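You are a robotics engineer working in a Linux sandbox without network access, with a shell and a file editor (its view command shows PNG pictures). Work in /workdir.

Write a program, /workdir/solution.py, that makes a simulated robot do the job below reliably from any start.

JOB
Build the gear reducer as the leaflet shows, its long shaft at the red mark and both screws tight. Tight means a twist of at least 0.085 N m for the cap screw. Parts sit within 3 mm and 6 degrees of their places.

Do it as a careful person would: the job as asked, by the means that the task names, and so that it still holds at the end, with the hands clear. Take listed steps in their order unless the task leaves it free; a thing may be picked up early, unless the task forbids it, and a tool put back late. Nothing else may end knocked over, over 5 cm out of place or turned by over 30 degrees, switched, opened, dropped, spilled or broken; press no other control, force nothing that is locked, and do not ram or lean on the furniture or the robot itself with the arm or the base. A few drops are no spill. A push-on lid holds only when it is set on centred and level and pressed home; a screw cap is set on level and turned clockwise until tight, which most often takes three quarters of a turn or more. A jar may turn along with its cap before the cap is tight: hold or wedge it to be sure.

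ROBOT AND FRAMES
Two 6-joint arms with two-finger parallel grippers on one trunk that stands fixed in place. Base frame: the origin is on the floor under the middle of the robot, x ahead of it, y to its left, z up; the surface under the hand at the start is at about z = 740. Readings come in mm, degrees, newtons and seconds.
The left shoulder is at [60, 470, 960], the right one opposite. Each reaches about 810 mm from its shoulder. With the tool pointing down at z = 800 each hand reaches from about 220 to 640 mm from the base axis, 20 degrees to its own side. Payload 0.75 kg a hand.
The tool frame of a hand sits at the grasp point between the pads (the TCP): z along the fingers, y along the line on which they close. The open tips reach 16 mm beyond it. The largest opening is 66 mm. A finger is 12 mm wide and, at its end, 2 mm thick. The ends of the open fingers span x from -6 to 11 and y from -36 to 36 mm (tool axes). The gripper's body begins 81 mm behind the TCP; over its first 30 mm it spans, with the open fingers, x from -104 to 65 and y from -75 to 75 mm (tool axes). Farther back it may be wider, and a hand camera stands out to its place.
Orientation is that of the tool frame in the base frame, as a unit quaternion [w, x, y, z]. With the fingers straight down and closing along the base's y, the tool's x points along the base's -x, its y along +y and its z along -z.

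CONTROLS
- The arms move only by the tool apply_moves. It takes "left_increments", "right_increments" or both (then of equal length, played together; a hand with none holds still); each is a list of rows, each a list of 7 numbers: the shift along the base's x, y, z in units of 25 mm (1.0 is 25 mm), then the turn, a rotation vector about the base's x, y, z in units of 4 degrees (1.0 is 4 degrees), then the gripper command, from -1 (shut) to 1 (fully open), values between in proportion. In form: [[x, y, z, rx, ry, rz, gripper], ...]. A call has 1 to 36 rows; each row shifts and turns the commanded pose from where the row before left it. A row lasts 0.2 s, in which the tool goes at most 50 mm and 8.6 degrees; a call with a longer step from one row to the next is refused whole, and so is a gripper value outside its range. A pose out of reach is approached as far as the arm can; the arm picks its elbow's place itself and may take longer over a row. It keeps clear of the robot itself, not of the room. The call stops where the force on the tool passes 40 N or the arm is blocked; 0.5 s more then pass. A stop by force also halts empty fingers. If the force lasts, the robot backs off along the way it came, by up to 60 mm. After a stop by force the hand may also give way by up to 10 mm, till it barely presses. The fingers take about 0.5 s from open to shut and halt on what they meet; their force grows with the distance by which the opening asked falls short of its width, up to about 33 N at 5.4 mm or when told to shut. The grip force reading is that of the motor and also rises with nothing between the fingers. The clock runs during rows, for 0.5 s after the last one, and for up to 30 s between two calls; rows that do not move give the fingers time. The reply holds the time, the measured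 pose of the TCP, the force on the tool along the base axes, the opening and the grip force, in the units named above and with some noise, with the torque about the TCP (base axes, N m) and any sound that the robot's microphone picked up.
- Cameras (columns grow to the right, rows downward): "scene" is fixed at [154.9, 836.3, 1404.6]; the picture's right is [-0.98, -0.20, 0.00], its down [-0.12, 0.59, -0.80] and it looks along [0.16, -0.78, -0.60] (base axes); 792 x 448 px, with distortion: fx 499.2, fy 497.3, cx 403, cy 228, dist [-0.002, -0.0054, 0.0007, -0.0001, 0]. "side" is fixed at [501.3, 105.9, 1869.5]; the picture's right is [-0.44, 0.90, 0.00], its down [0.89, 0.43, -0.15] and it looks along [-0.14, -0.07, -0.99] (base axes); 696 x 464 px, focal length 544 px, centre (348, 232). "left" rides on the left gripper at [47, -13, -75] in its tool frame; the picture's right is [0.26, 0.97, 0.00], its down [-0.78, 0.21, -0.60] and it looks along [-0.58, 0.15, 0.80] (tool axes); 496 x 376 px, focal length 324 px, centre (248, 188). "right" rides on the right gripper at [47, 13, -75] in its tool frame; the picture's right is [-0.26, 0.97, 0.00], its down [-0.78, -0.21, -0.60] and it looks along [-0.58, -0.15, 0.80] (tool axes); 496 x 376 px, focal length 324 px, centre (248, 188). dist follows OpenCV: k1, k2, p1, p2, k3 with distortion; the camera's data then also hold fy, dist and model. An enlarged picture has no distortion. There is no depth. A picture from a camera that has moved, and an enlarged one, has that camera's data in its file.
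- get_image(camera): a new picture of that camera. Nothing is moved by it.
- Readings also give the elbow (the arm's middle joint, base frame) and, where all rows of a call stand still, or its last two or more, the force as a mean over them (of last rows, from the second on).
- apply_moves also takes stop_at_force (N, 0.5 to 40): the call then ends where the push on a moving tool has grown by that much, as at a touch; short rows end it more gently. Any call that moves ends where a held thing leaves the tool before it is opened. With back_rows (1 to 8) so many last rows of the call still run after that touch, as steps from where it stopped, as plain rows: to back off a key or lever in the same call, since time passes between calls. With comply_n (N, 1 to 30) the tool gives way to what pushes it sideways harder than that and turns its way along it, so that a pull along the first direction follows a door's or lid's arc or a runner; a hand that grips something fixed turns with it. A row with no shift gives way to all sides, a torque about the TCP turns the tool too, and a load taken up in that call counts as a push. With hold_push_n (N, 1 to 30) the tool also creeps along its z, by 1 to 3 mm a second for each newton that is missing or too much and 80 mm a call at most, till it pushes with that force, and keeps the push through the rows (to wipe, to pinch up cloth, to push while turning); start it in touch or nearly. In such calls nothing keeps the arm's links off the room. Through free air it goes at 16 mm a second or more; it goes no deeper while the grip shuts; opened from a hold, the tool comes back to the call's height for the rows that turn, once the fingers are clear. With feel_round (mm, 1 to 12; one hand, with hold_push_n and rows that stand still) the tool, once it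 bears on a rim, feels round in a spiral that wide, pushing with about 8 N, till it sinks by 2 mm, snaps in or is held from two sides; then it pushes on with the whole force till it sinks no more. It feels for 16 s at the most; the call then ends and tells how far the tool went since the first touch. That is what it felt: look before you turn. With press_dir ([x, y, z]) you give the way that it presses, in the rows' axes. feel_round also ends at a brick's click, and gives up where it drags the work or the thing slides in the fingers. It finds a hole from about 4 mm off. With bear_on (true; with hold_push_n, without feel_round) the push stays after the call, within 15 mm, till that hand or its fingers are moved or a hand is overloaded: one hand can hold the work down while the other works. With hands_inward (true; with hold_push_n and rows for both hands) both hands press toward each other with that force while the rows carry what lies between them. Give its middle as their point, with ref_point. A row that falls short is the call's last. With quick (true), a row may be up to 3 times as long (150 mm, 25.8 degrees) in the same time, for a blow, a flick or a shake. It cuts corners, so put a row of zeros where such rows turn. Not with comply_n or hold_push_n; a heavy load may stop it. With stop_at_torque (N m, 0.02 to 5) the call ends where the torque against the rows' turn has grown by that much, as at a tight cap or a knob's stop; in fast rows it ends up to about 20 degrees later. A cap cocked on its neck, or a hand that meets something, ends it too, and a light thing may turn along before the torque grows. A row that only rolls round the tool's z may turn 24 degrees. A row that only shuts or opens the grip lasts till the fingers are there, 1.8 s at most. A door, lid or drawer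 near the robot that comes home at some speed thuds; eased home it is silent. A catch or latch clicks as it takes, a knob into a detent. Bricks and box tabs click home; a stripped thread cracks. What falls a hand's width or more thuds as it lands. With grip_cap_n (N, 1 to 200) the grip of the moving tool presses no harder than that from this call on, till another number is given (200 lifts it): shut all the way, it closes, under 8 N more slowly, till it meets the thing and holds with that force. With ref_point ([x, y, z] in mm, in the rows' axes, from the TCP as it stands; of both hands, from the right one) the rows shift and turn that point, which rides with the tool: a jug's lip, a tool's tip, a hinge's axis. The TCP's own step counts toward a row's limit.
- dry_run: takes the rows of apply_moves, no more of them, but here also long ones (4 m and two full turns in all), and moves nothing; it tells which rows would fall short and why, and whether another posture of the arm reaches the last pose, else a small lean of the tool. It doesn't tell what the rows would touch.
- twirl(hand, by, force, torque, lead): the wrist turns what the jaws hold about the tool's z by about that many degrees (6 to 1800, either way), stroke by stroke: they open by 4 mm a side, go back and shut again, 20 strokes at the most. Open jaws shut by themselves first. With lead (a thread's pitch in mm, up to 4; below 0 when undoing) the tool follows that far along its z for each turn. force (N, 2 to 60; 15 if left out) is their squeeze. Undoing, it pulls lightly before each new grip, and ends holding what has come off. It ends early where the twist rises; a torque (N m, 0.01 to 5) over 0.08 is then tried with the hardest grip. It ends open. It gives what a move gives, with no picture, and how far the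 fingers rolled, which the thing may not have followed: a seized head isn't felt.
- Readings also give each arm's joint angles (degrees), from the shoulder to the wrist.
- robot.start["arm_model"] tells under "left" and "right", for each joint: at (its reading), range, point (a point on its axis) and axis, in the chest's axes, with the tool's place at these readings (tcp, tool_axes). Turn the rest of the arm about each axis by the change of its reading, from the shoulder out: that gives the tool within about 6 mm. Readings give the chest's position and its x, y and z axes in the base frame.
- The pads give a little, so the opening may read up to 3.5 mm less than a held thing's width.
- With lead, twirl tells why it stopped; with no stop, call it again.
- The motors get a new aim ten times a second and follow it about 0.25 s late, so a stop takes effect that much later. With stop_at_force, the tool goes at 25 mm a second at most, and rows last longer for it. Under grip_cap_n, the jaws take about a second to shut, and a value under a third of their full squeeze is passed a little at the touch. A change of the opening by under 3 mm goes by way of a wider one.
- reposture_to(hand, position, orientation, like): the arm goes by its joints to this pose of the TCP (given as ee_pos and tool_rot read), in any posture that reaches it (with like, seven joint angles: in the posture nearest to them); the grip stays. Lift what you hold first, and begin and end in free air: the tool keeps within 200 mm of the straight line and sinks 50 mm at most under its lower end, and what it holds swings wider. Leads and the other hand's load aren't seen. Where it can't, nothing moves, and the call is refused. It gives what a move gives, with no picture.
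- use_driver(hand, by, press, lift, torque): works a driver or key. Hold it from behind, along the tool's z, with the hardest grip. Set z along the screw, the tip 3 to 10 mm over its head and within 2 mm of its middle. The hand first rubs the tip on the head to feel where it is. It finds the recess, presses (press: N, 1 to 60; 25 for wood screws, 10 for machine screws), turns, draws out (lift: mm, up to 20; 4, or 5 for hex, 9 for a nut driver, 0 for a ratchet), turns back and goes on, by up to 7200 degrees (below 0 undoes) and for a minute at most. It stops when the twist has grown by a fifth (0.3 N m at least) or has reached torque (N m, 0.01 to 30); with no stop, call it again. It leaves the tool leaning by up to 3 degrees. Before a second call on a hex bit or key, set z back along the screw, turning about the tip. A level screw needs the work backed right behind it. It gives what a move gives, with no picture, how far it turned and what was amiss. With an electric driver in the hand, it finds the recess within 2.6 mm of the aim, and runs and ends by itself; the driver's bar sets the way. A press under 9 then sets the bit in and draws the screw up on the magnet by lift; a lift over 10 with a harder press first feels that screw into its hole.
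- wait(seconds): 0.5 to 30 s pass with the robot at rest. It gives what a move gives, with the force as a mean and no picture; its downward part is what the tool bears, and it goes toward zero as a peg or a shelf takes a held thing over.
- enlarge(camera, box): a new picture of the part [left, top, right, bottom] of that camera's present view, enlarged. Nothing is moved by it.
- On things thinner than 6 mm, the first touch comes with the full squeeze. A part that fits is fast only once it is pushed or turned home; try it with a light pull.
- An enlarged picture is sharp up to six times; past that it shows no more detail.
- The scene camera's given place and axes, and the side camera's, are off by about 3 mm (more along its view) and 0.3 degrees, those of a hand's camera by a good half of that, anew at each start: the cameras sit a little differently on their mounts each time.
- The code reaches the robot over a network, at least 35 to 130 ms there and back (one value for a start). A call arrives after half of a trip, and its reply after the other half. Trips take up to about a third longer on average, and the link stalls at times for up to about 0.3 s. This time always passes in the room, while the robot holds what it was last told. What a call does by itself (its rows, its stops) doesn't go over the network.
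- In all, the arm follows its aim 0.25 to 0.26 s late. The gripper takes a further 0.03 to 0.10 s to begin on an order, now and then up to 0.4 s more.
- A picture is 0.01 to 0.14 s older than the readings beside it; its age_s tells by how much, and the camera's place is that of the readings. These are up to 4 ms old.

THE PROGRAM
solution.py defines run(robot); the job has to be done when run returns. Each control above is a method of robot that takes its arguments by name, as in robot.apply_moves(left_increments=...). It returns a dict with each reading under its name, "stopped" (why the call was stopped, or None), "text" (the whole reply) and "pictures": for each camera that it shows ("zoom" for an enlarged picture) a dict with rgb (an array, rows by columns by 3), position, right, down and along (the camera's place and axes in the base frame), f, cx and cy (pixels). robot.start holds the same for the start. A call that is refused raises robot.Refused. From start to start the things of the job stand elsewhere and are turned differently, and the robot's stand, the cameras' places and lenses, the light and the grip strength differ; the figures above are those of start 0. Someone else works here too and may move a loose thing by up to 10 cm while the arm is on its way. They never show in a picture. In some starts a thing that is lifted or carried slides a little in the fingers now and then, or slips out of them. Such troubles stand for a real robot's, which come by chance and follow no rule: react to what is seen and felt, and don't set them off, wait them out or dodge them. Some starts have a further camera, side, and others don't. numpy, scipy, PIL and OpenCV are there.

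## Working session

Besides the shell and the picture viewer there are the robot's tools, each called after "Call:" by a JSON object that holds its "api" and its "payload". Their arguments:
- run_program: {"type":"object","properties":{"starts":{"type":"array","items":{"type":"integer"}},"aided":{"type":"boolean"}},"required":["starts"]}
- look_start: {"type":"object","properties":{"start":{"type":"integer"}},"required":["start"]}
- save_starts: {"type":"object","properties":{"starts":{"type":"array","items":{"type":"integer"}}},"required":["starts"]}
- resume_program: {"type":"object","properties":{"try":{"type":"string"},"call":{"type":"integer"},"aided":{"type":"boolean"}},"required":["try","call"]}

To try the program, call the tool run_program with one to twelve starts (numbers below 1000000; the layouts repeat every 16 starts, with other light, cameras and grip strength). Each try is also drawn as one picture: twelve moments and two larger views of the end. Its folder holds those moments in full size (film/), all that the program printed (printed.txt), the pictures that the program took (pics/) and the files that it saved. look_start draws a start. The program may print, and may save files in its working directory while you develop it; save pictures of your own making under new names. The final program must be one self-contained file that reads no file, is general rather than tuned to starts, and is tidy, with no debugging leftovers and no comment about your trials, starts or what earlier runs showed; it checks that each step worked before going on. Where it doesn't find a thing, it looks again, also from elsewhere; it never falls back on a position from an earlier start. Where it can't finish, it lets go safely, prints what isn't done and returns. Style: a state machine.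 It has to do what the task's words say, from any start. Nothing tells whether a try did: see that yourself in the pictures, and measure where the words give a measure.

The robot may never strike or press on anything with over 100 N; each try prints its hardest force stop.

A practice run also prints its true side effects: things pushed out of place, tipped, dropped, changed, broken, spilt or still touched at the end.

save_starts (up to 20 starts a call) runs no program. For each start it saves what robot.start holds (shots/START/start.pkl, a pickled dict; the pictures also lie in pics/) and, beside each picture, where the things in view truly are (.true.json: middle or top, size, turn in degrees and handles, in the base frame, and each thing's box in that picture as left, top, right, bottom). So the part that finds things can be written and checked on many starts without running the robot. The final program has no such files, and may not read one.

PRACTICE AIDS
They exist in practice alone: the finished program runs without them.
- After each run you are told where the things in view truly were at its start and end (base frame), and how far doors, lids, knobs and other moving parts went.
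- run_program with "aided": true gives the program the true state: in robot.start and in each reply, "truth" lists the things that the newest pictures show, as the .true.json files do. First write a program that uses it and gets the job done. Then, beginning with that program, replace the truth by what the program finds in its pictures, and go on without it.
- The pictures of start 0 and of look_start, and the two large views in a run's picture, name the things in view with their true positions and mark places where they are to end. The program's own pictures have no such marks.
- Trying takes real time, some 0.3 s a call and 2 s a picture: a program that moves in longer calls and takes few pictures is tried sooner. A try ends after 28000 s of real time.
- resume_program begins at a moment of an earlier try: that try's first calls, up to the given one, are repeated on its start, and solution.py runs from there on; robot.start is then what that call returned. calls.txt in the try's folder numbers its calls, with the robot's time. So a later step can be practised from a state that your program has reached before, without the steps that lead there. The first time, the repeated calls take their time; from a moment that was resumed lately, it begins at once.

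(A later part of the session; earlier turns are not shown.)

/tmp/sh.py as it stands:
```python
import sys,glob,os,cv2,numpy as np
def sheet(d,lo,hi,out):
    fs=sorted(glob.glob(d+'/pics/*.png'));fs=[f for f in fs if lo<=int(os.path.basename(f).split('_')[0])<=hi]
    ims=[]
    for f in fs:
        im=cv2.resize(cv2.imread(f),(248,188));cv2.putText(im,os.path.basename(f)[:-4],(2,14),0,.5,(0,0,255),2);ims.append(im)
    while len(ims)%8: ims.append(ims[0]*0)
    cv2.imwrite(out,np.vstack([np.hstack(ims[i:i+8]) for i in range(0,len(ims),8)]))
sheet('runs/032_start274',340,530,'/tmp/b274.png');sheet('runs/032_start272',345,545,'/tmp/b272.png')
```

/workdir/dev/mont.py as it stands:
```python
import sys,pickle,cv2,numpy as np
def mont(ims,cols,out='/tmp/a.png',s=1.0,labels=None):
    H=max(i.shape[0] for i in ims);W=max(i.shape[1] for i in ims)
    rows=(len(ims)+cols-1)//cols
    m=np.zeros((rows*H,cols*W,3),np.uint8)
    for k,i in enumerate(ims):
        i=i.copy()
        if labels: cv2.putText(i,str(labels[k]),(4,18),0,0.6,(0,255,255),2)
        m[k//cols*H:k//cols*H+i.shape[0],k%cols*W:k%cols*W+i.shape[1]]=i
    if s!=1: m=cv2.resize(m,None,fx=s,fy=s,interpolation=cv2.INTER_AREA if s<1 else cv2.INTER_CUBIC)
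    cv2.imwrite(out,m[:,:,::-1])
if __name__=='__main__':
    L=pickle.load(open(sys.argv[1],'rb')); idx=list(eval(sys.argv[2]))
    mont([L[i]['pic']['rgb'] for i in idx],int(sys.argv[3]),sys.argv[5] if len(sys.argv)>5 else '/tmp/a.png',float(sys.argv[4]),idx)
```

View /tmp/b274.png

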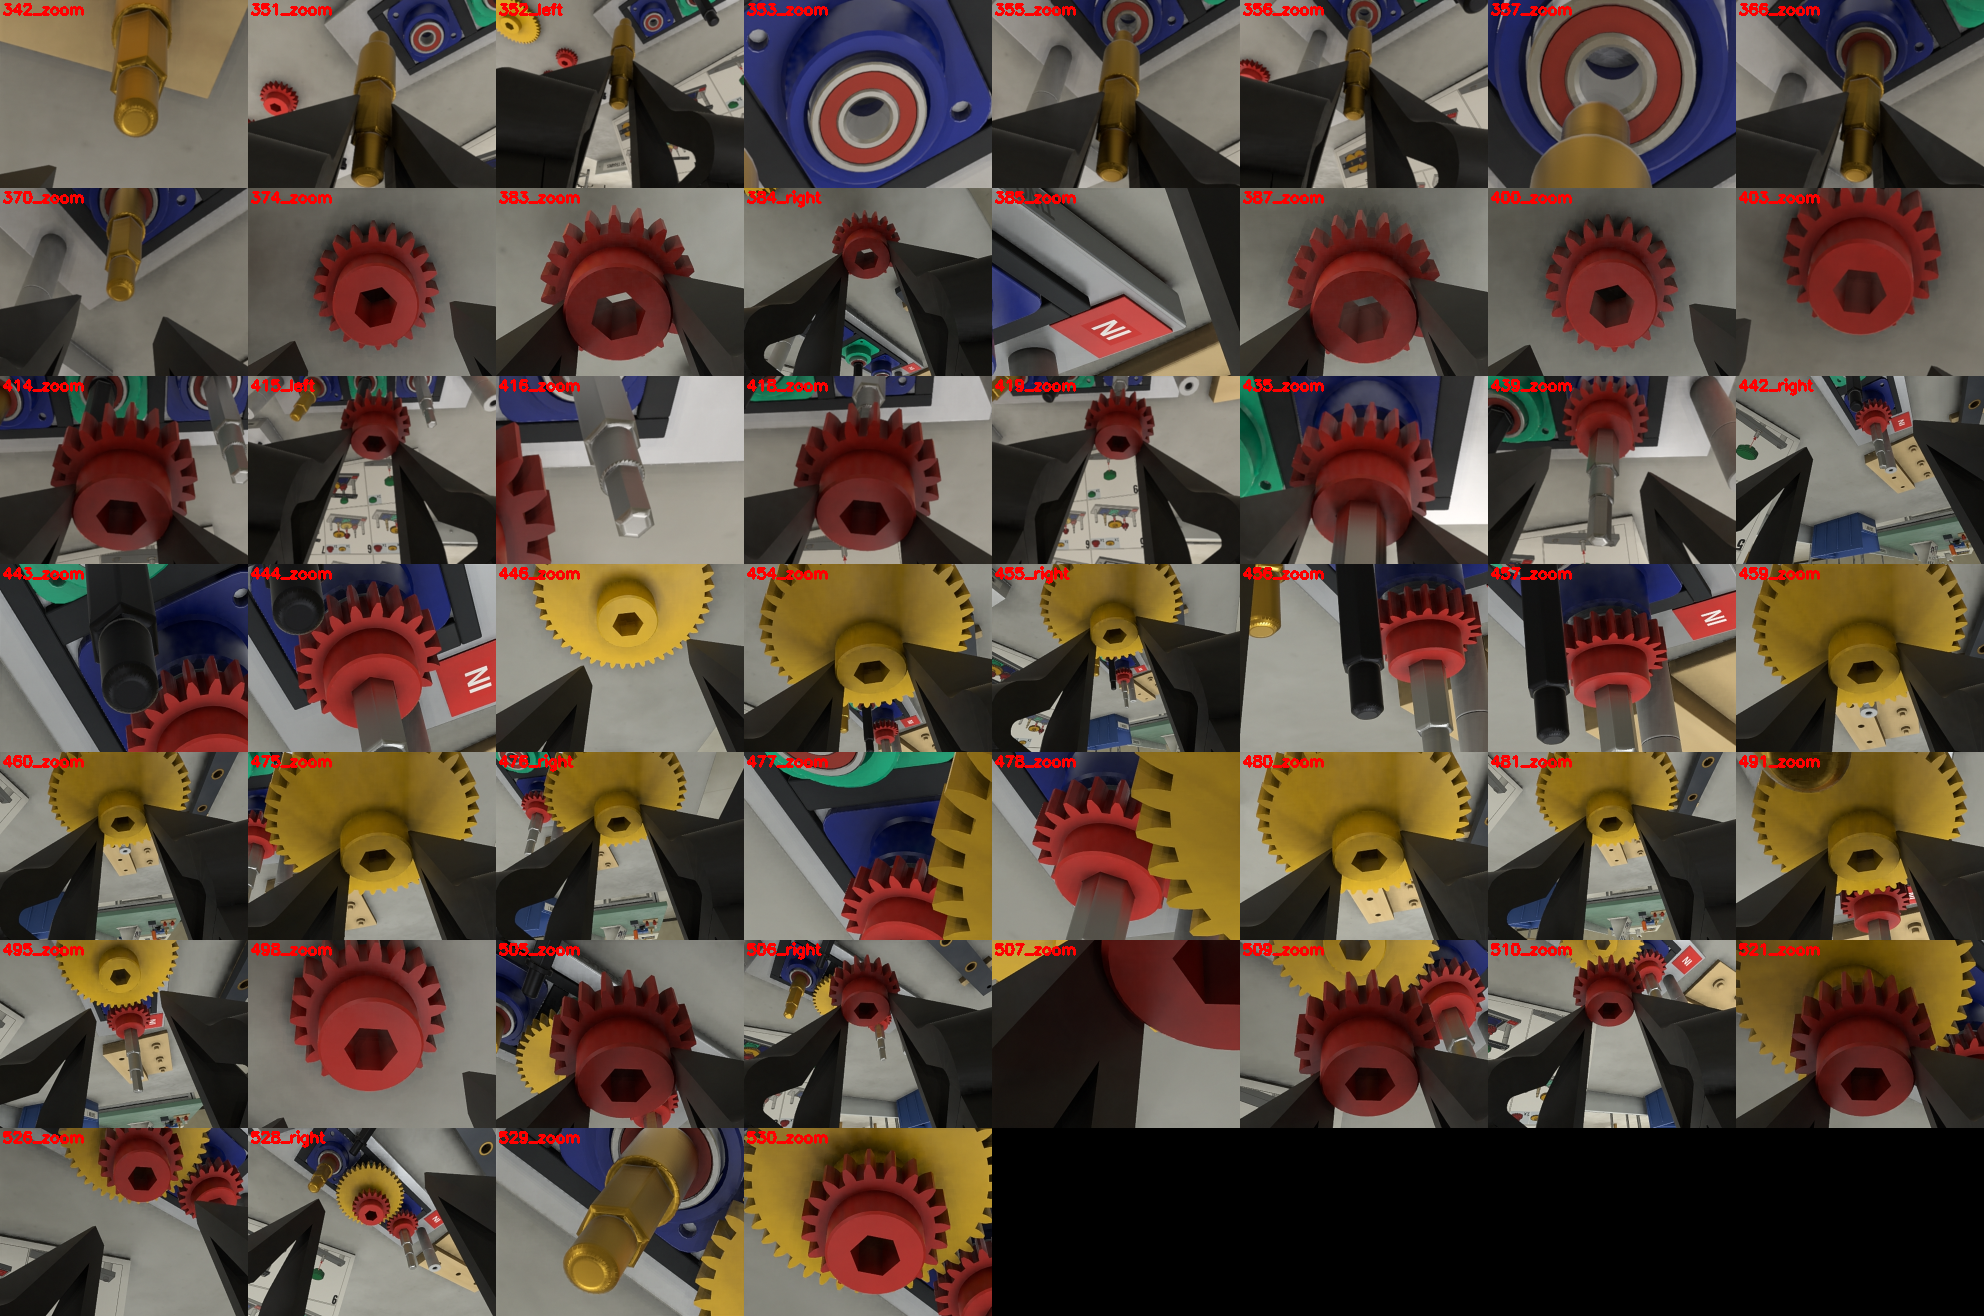

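View /tmp/b272.png

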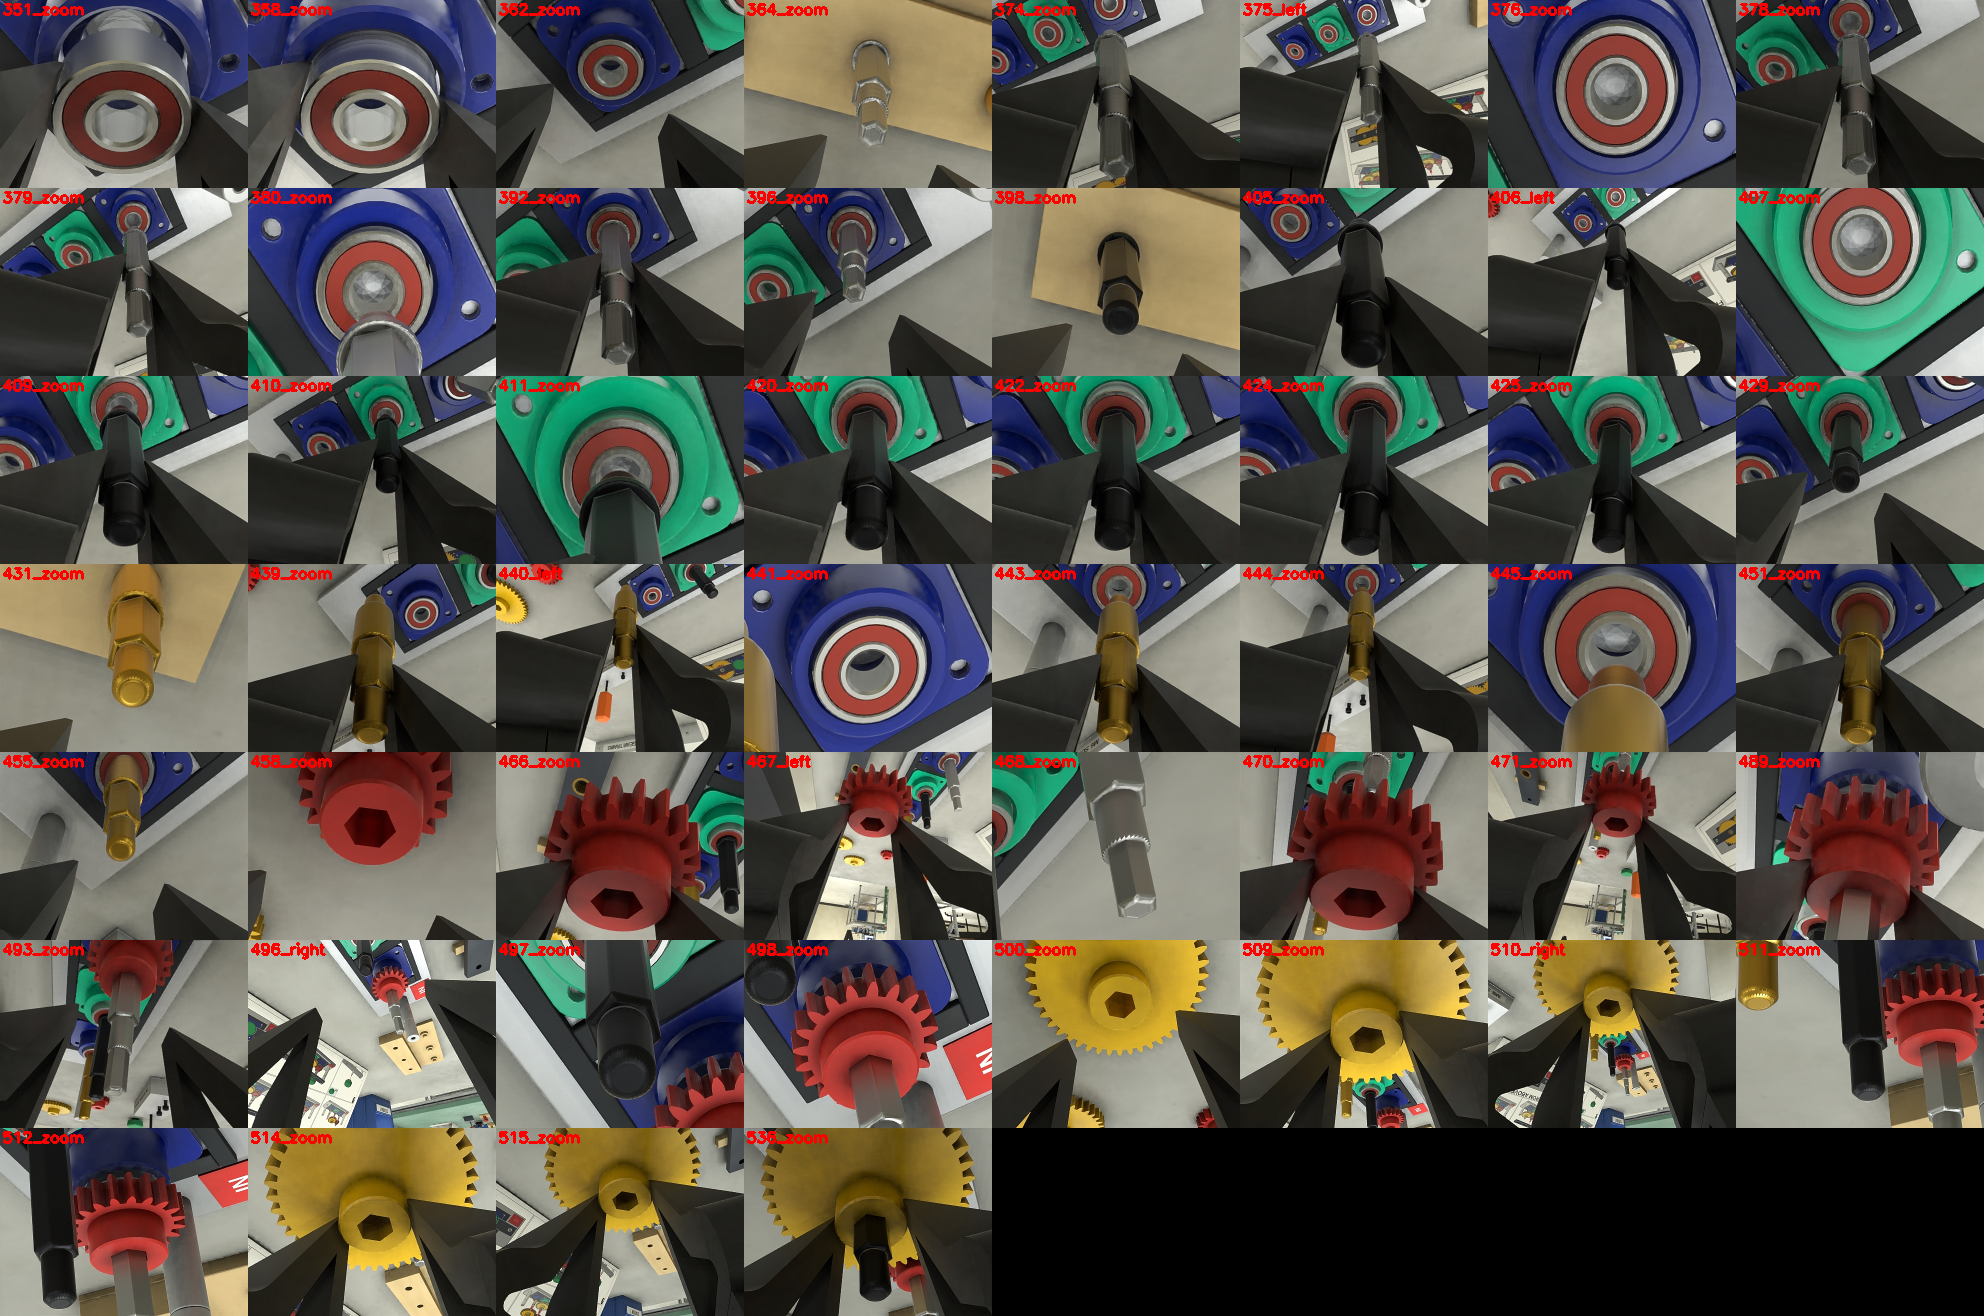

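```bash
cd /workdir; sed -i '$d' /tmp/sh.py; cat >> /tmp/sh.py <<'E'
sheet('runs/032_start272',530,660,'/tmp/b272.png');sheet('runs/032_start275',745,830,'/tmp/b275.png')
E
python3 /tmp/sh.py; grep -n "paint\b" solution.py | head -30; grep -n "tries\|hides\b" solution.py | head -20; sed -n '/^def other_views/,/^def /p' solution.py; sed -n '/^def vantage/,/^def /p' solution.py; grep -n "sight_part\|def view_place\|def present\|def set_aside\|def plan\|def step_done" -r src; sed -n '/def patches/,/def rods/p' solution.py; cat dev/lib.py
```

```text
493:        """The coloured parts of the picture, and those that stand out from the table: area on the level, paint, middle."""
497:        for paint, (low, high, least) in PAINTS.items():
498:            yield from self.areas(paint, ((hue - low) % 360 < high - low) & (saturation > least) & (value > 0.3), level)
502:    def areas(self, paint, mask, level):
506:            yield size * norm(np.cross(*(sides - corner))), paint, middle
660:    paint = None     # the colour by which it is first noticed,
684:    paint, patch, spots, span = "red", (300, 1300), [(-116, -32, 15)], 12.0
700:    def __init__(self, paint, change, height, boss):
701:        self.name, self.paint, self.change, self.height, self.boss = paint + " housing", paint, change, height, boss
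715:    paint, patch, spots, span = "red", (60, 480), [(0, 0, 12)], 6.0
726:    paint, patch, spots, span = "odd", (300, 2200), [(0, 0, 42)], 18.0
767:    def __init__(self, name, teeth, paint, patch):
769:        self.paint, self.patch, self.spots, self.span = paint, patch, [(0, 0, 10)], teeth / 3
785:    paint, patch, spots, span = "yellow", (50, 300), [(x, 0, 10) for x in Base.seats], 7.0
802:    paint, patch, spots = "odd", (100, 650), [(0, 0, 24)]
815:    paint, patch, spots = "green", (800, 4000), [(0, 0, 17)]
825:    paint, patch, spots, span = "yellow", (9000, 32000), [(0, -30, 14)], 36.0
837:    paint, patch, spots, span = "orange", (500, 5500), [(43, 0, 95)], 18.0
1246:    for area, paint, pixel in sorted(view.patches(bench.table + 12), key=lambda patch: -patch[0]):
1249:                  if shape.paint == paint and shape.patch[0] < area < shape.patch[1]]
1251:                                     if thing is not bench.reducer and paint in (thing.shape.paint, "odd")]):
2068:            return [shape for shape in +needed if shape.paint != "odd"] + stands
140:    def hides(self, points, eye, margin):
141:        """Which points the body, grown by the margin, hides from the eye."""
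453:        seen &= ~solid.hides(carry(back, points), carry(back, [eye])[0], margin)
656:    tries = 4        # to seat it with one grip
658:    hides = False     # whether, in the hand, it hides too much of the reducer
768:        self.name, self.period, self.radius, self.hides = name + " gear", 360 / teeth, teeth + 2.0, teeth > 30
786:    grips, fits, tries, on_shaft, hides, leeway = 180, 180, 1, True, True, 2.5
814:    tries, on_shaft, hides = 2, True, True
997:                if solid.hides(carry(inv(T), [[*point[:2], self.table]]), carry(inv(T), [[*point[:2], 2000]])[0], 0)[0]]
1380:    if not (arm.load and arm.load.hides) or match.count > 180 or norm(to_twist(inv(old) @ match.pose)) > 11:
2149:        return self.survey if self.step.shape.hides and self.leg.spot is None else self.approach
2399:        return self.present if self.jams < arm.load.tries else self.set_aside
def other_views(bench, arm, point, count):
    """Takes the arm to one place after another from which its camera sees the point."""
    for distance, turn in ((260, -35), (260, 35), (340, 0), (220, 0))[:count]:
        tools = bench.viewpoints(arm, point, (distance, distance + 40), (0, 15, 30), turn + np.array([-15, 0, 15]))
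        if len(tools):
            bench.make_way_for(arm)
            bench.travel(arm, tools[arm.ease(tools).argmax()])
            yield


def find_reducer(bench, arm):
def vantage(bench, arm, tool, point, mates=()):
    """A pose near the tool's, with the load above all of the reducer, from which the mates and much round the point show."""
    reducer = bench.reducer
    ahead = np.r_[unit(yaw_of(tool @ pose(DOWN))), 0]
    lowest = carry(tool, bench.moving_points(arm))[:, 2].min()
    back, side, up = grid((0, 40, 80, 130, 190), (-100, -45, 0, 45, 100), max(bench.table + 135 - lowest, 0) + np.array([0, 30]))
    tools = pose(p=np.outer(-back, ahead) + np.outer(side, np.cross([0, 0, 1], ahead)) + np.outer(up, [0, 0, 1])) @ tool
    points = carry(reducer.pose, own_edges(reducer.shape, carry(inv(reducer.pose), [(tools[0] @ arm.lens())[:3, 3]])[0])[:, :3])
    weights = np.where(norm(points[:, :2] - point[:2], axis=1) < 80, 1.0, 0.4)
    tops = [point if thing.shape is BAR else carry(reducer.pose @ thing.pose, [[0, 0, thing.shape.height]])[0] for thing in mates]
    scores = 20 * np.minimum(arm.ease(tools) - 2, 0) - np.hypot(back, side) / 3 - up / 3
    scores += 5 * (bench.clearance(tools, bench.moving_points(arm), 12) - 12)
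    for k, option in enumerate(tools):
        view = bench.view_from(arm, option)
        load = Thing(arm.load, option @ arm.in_hand).bodies() if arm.load else []
        seen, *shown = (view.inside(view.pixels(some)) & unhidden(some, view.T[:3, 3], view.screens + load, margin)
                        for some, margin in [(points, 1)] + [(top - [[0, 0, 0], [0, 0, 15]], 7) for top in tops])
        scores[k] += min(weights[seen].sum(), 140) + 25 * np.sum(shown)
    return tools[scores.argmax()]


Strokes = namedtuple("Strokes", "arm pitch first last")  # each goes from the first heading to the last


def stroke_plan(bench, head):
src/80_job.py:72:    def step_done(self):
src/80_job.py:136:    def plan(self):
src/80_job.py:253:    def view_place(self, mates):
src/80_job.py:262:            sight_part(bench, looker, mate, self.entrance())
src/80_job.py:264:    def present(self):
src/80_job.py:282:            sight_part(bench, arm, self.step.mates(self.reducer.shape)[0], self.entrance())
src/80_job.py:314:            sight_part(bench, self.arm, mate, self.entrance())
src/80_job.py:317:    def set_aside(self):
src/80_job.py:350:        sight_part(bench, self.arm, screw, head)
src/80_job.py:357:        sight_part(self.bench, arm, screw, arm.tool()[:3, 3])
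src/55_finding.py:339:def sight_part(bench, arm, thing, point):
    def patches(self, level):
        """The coloured parts of the picture, and those that stand out from the table: area on the level, paint, middle."""
        _, saturation, value = cv2.split(cv2.cvtColor(self.smooth, cv2.COLOR_RGB2HSV))
        grey = np.median(self.smooth[(saturation < 0.3) & (value >= np.percentile(value, 45))].reshape(-1, 3), 0)
        hue, saturation, value = cv2.split(cv2.cvtColor(self.smooth / (grey + 1), cv2.COLOR_RGB2HSV))
        for paint, (low, high, least) in PAINTS.items():
            yield from self.areas(paint, ((hue - low) % 360 < high - low) & (saturation > least) & (value > 0.3), level)
        odd = np.abs(self.smooth - cv2.medianBlur(self.rgb, 45)).max(-1) > 0.13 * grey.mean()
        yield from self.areas("odd", cv2.morphologyEx(odd.astype(np.uint8), cv2.MORPH_CLOSE, np.ones((5, 5))), level)

    def areas(self, paint, mask, level):
        _, _, sizes, middles = cv2.connectedComponentsWithStats(mask.astype(np.uint8))
        for size, middle in zip(sizes[1:, -1], middles[1:]):
            corner, *sides = self.on_level(middle + [[0, 0], [1, 0], [0, 1]], level)
            yield size * norm(np.cross(*(sides - corner))), paint, middle

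    def rods(self, level, width, length):
import sys,pickle,glob,json,time; sys.path.insert(0,'/workdir/dev')
for f in sorted(glob.glob('/workdir/src/*.py')): exec(compile(open(f).read(),f,'exec'))
from mont import mont
np.set_printoptions(suppress=True,precision=2,linewidth=170)
def overlay(v,model,T,others=(),s=1.0,im=None,gamma=.8):
    if im is None: im=cv2.resize((255*(v.rgb/255)**gamma).astype(np.uint8),None,fx=s,fy=s,interpolation=cv2.INTER_CUBIC)
    E=visible_edges(v,model,T,list(others))
    if len(E)==0: return im
    L=inv(v.T)@T;scale=v.focal/carry(L,E[:,:3])[:,2].mean();noise=np.hypot(.45,.1*scale)
    f,n,c=v.search(L,E,max(2,.4*model.grain*scale),max(2,.8*scale));U=v.project(carry(L,E[:,:3]));good=(abs(((f-U)*n).sum(1))<2*noise)&(c>5)
    for u,g in zip((U+.5)*s-.5,good): cv2.circle(im,tuple(np.round(u*8).astype(int)),9,(0,255,255) if g else (255,0,255),-1,cv2.LINE_AA,3)
    return im
def run_pics(folder):
    out=[]
    for f in sorted(glob.glob(f'/workdir/runs/{folder}/pics/*.png')):
        d=json.load(open(f[:-4]+'.json'));d['rgb']=cv2.imread(f)[:,:,::-1].copy();d['file']=f;out.append(d)
    return out
def shapefit(V,Ts,make,p,fixed=(),reaches=(3,2,2),tilt=10,dz=10):
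    keys=[k for k in p if k not in fixed];x=np.r_[[p[k] for k in keys],np.zeros(6*len(V))];p0=x[:len(keys)].copy();T00=list(Ts)
    for reach in reaches:
        M=[]
        for v,T in zip(V,Ts):
            eye=inv(T)[:3,3];E,bodies=make(p,eye);m,n,c=v.search(T,E,reach);W=v.T@T
            M.append((m,n,unhidden(E[:,:3],eye,bodies,-.45)&unhidden(carry(W,E[:,:3]),v.T[:3,3],v.screens,1)&(c>8)&v.inside(m),eye))
        def f(x):
            q={**p,**dict(zip(keys,x))};o=[(x[:len(keys)]-p0)*.3]
            for i,(v,T,(m,n,ok,eye)) in enumerate(zip(V,T00,M)):
                y=x[len(keys)+6*i:][:6];E=make(q,eye)[0]
                o+=[((v.project(carry(T@from_twist(y),E[ok,:3]))-m[ok])*n[ok]).sum(1),y/[tilt,tilt,10,10,10,dz]]
            return np.concatenate(o)
        from scipy.sparse import lil_matrix
        N=[M[i][2].sum()+6 for i in range(len(V))];S=lil_matrix((len(keys)+sum(N),len(x)));S[:,:len(keys)]=1;r0=len(keys)
        for i,n in enumerate(N): S[r0:r0+n,len(keys)+6*i:len(keys)+6*i+6]=1;r0+=n
        from scipy.optimize._numdiff import approx_derivative,group_columns
        g=group_columns(S)
        r=least_squares(f,x,lambda x:approx_derivative(f,x,method='2-point',sparsity=(S,g)).toarray(),loss='cauchy',f_scale=reach/5,max_nfev=6);x=r.x
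        p={**p,**dict(zip(keys,x))};Ts=[T@from_twist(x[len(keys)+6*i:][:6]) for i,T in enumerate(T00)]
    print({k:round(float(x),2) for k,x in p.items()},'med',np.median(abs(r.fun)).round(2))
    return p,Ts
def scatter(X,Y,C,title,w=320,h=240,big=None):
    im=np.full((h,w,3),255,np.uint8);x0,x1,y0,y1=min(X),max(X)+1e-6,min(Y),max(Y)+1e-6
    px=lambda x,y:(int(30+(x-x0)/(x1-x0)*(w-40)),int(h-20-(y-y0)/(y1-y0)*(h-45)))
    st=[s for s in(.05,.1,.2,.5,1,2,5,10,20,50,100) if (y1-y0)/s<9][0]
    for y in np.arange(np.ceil(y0/st),y1/st)*st: cv2.line(im,px(x0,y),px(x1,y),(215,215,215));cv2.putText(im,'%g'%round(y,2),(0,px(x0,y)[1]+4),0,.33,(0,0,0))
    for k,(x,y,c) in enumerate(zip(X,Y,C)): cv2.circle(im,px(x,y),4 if big is not None and big[k] else 2,{1:(220,0,0),-1:(0,0,220),0:(130,130,130)}[int(c)],1 if big is not None and big[k] else -1)
    cv2.putText(im,f'{title} x {x0:.2f}..{x1:.2f}',(30,14),0,.45,(0,0,0));return im
```

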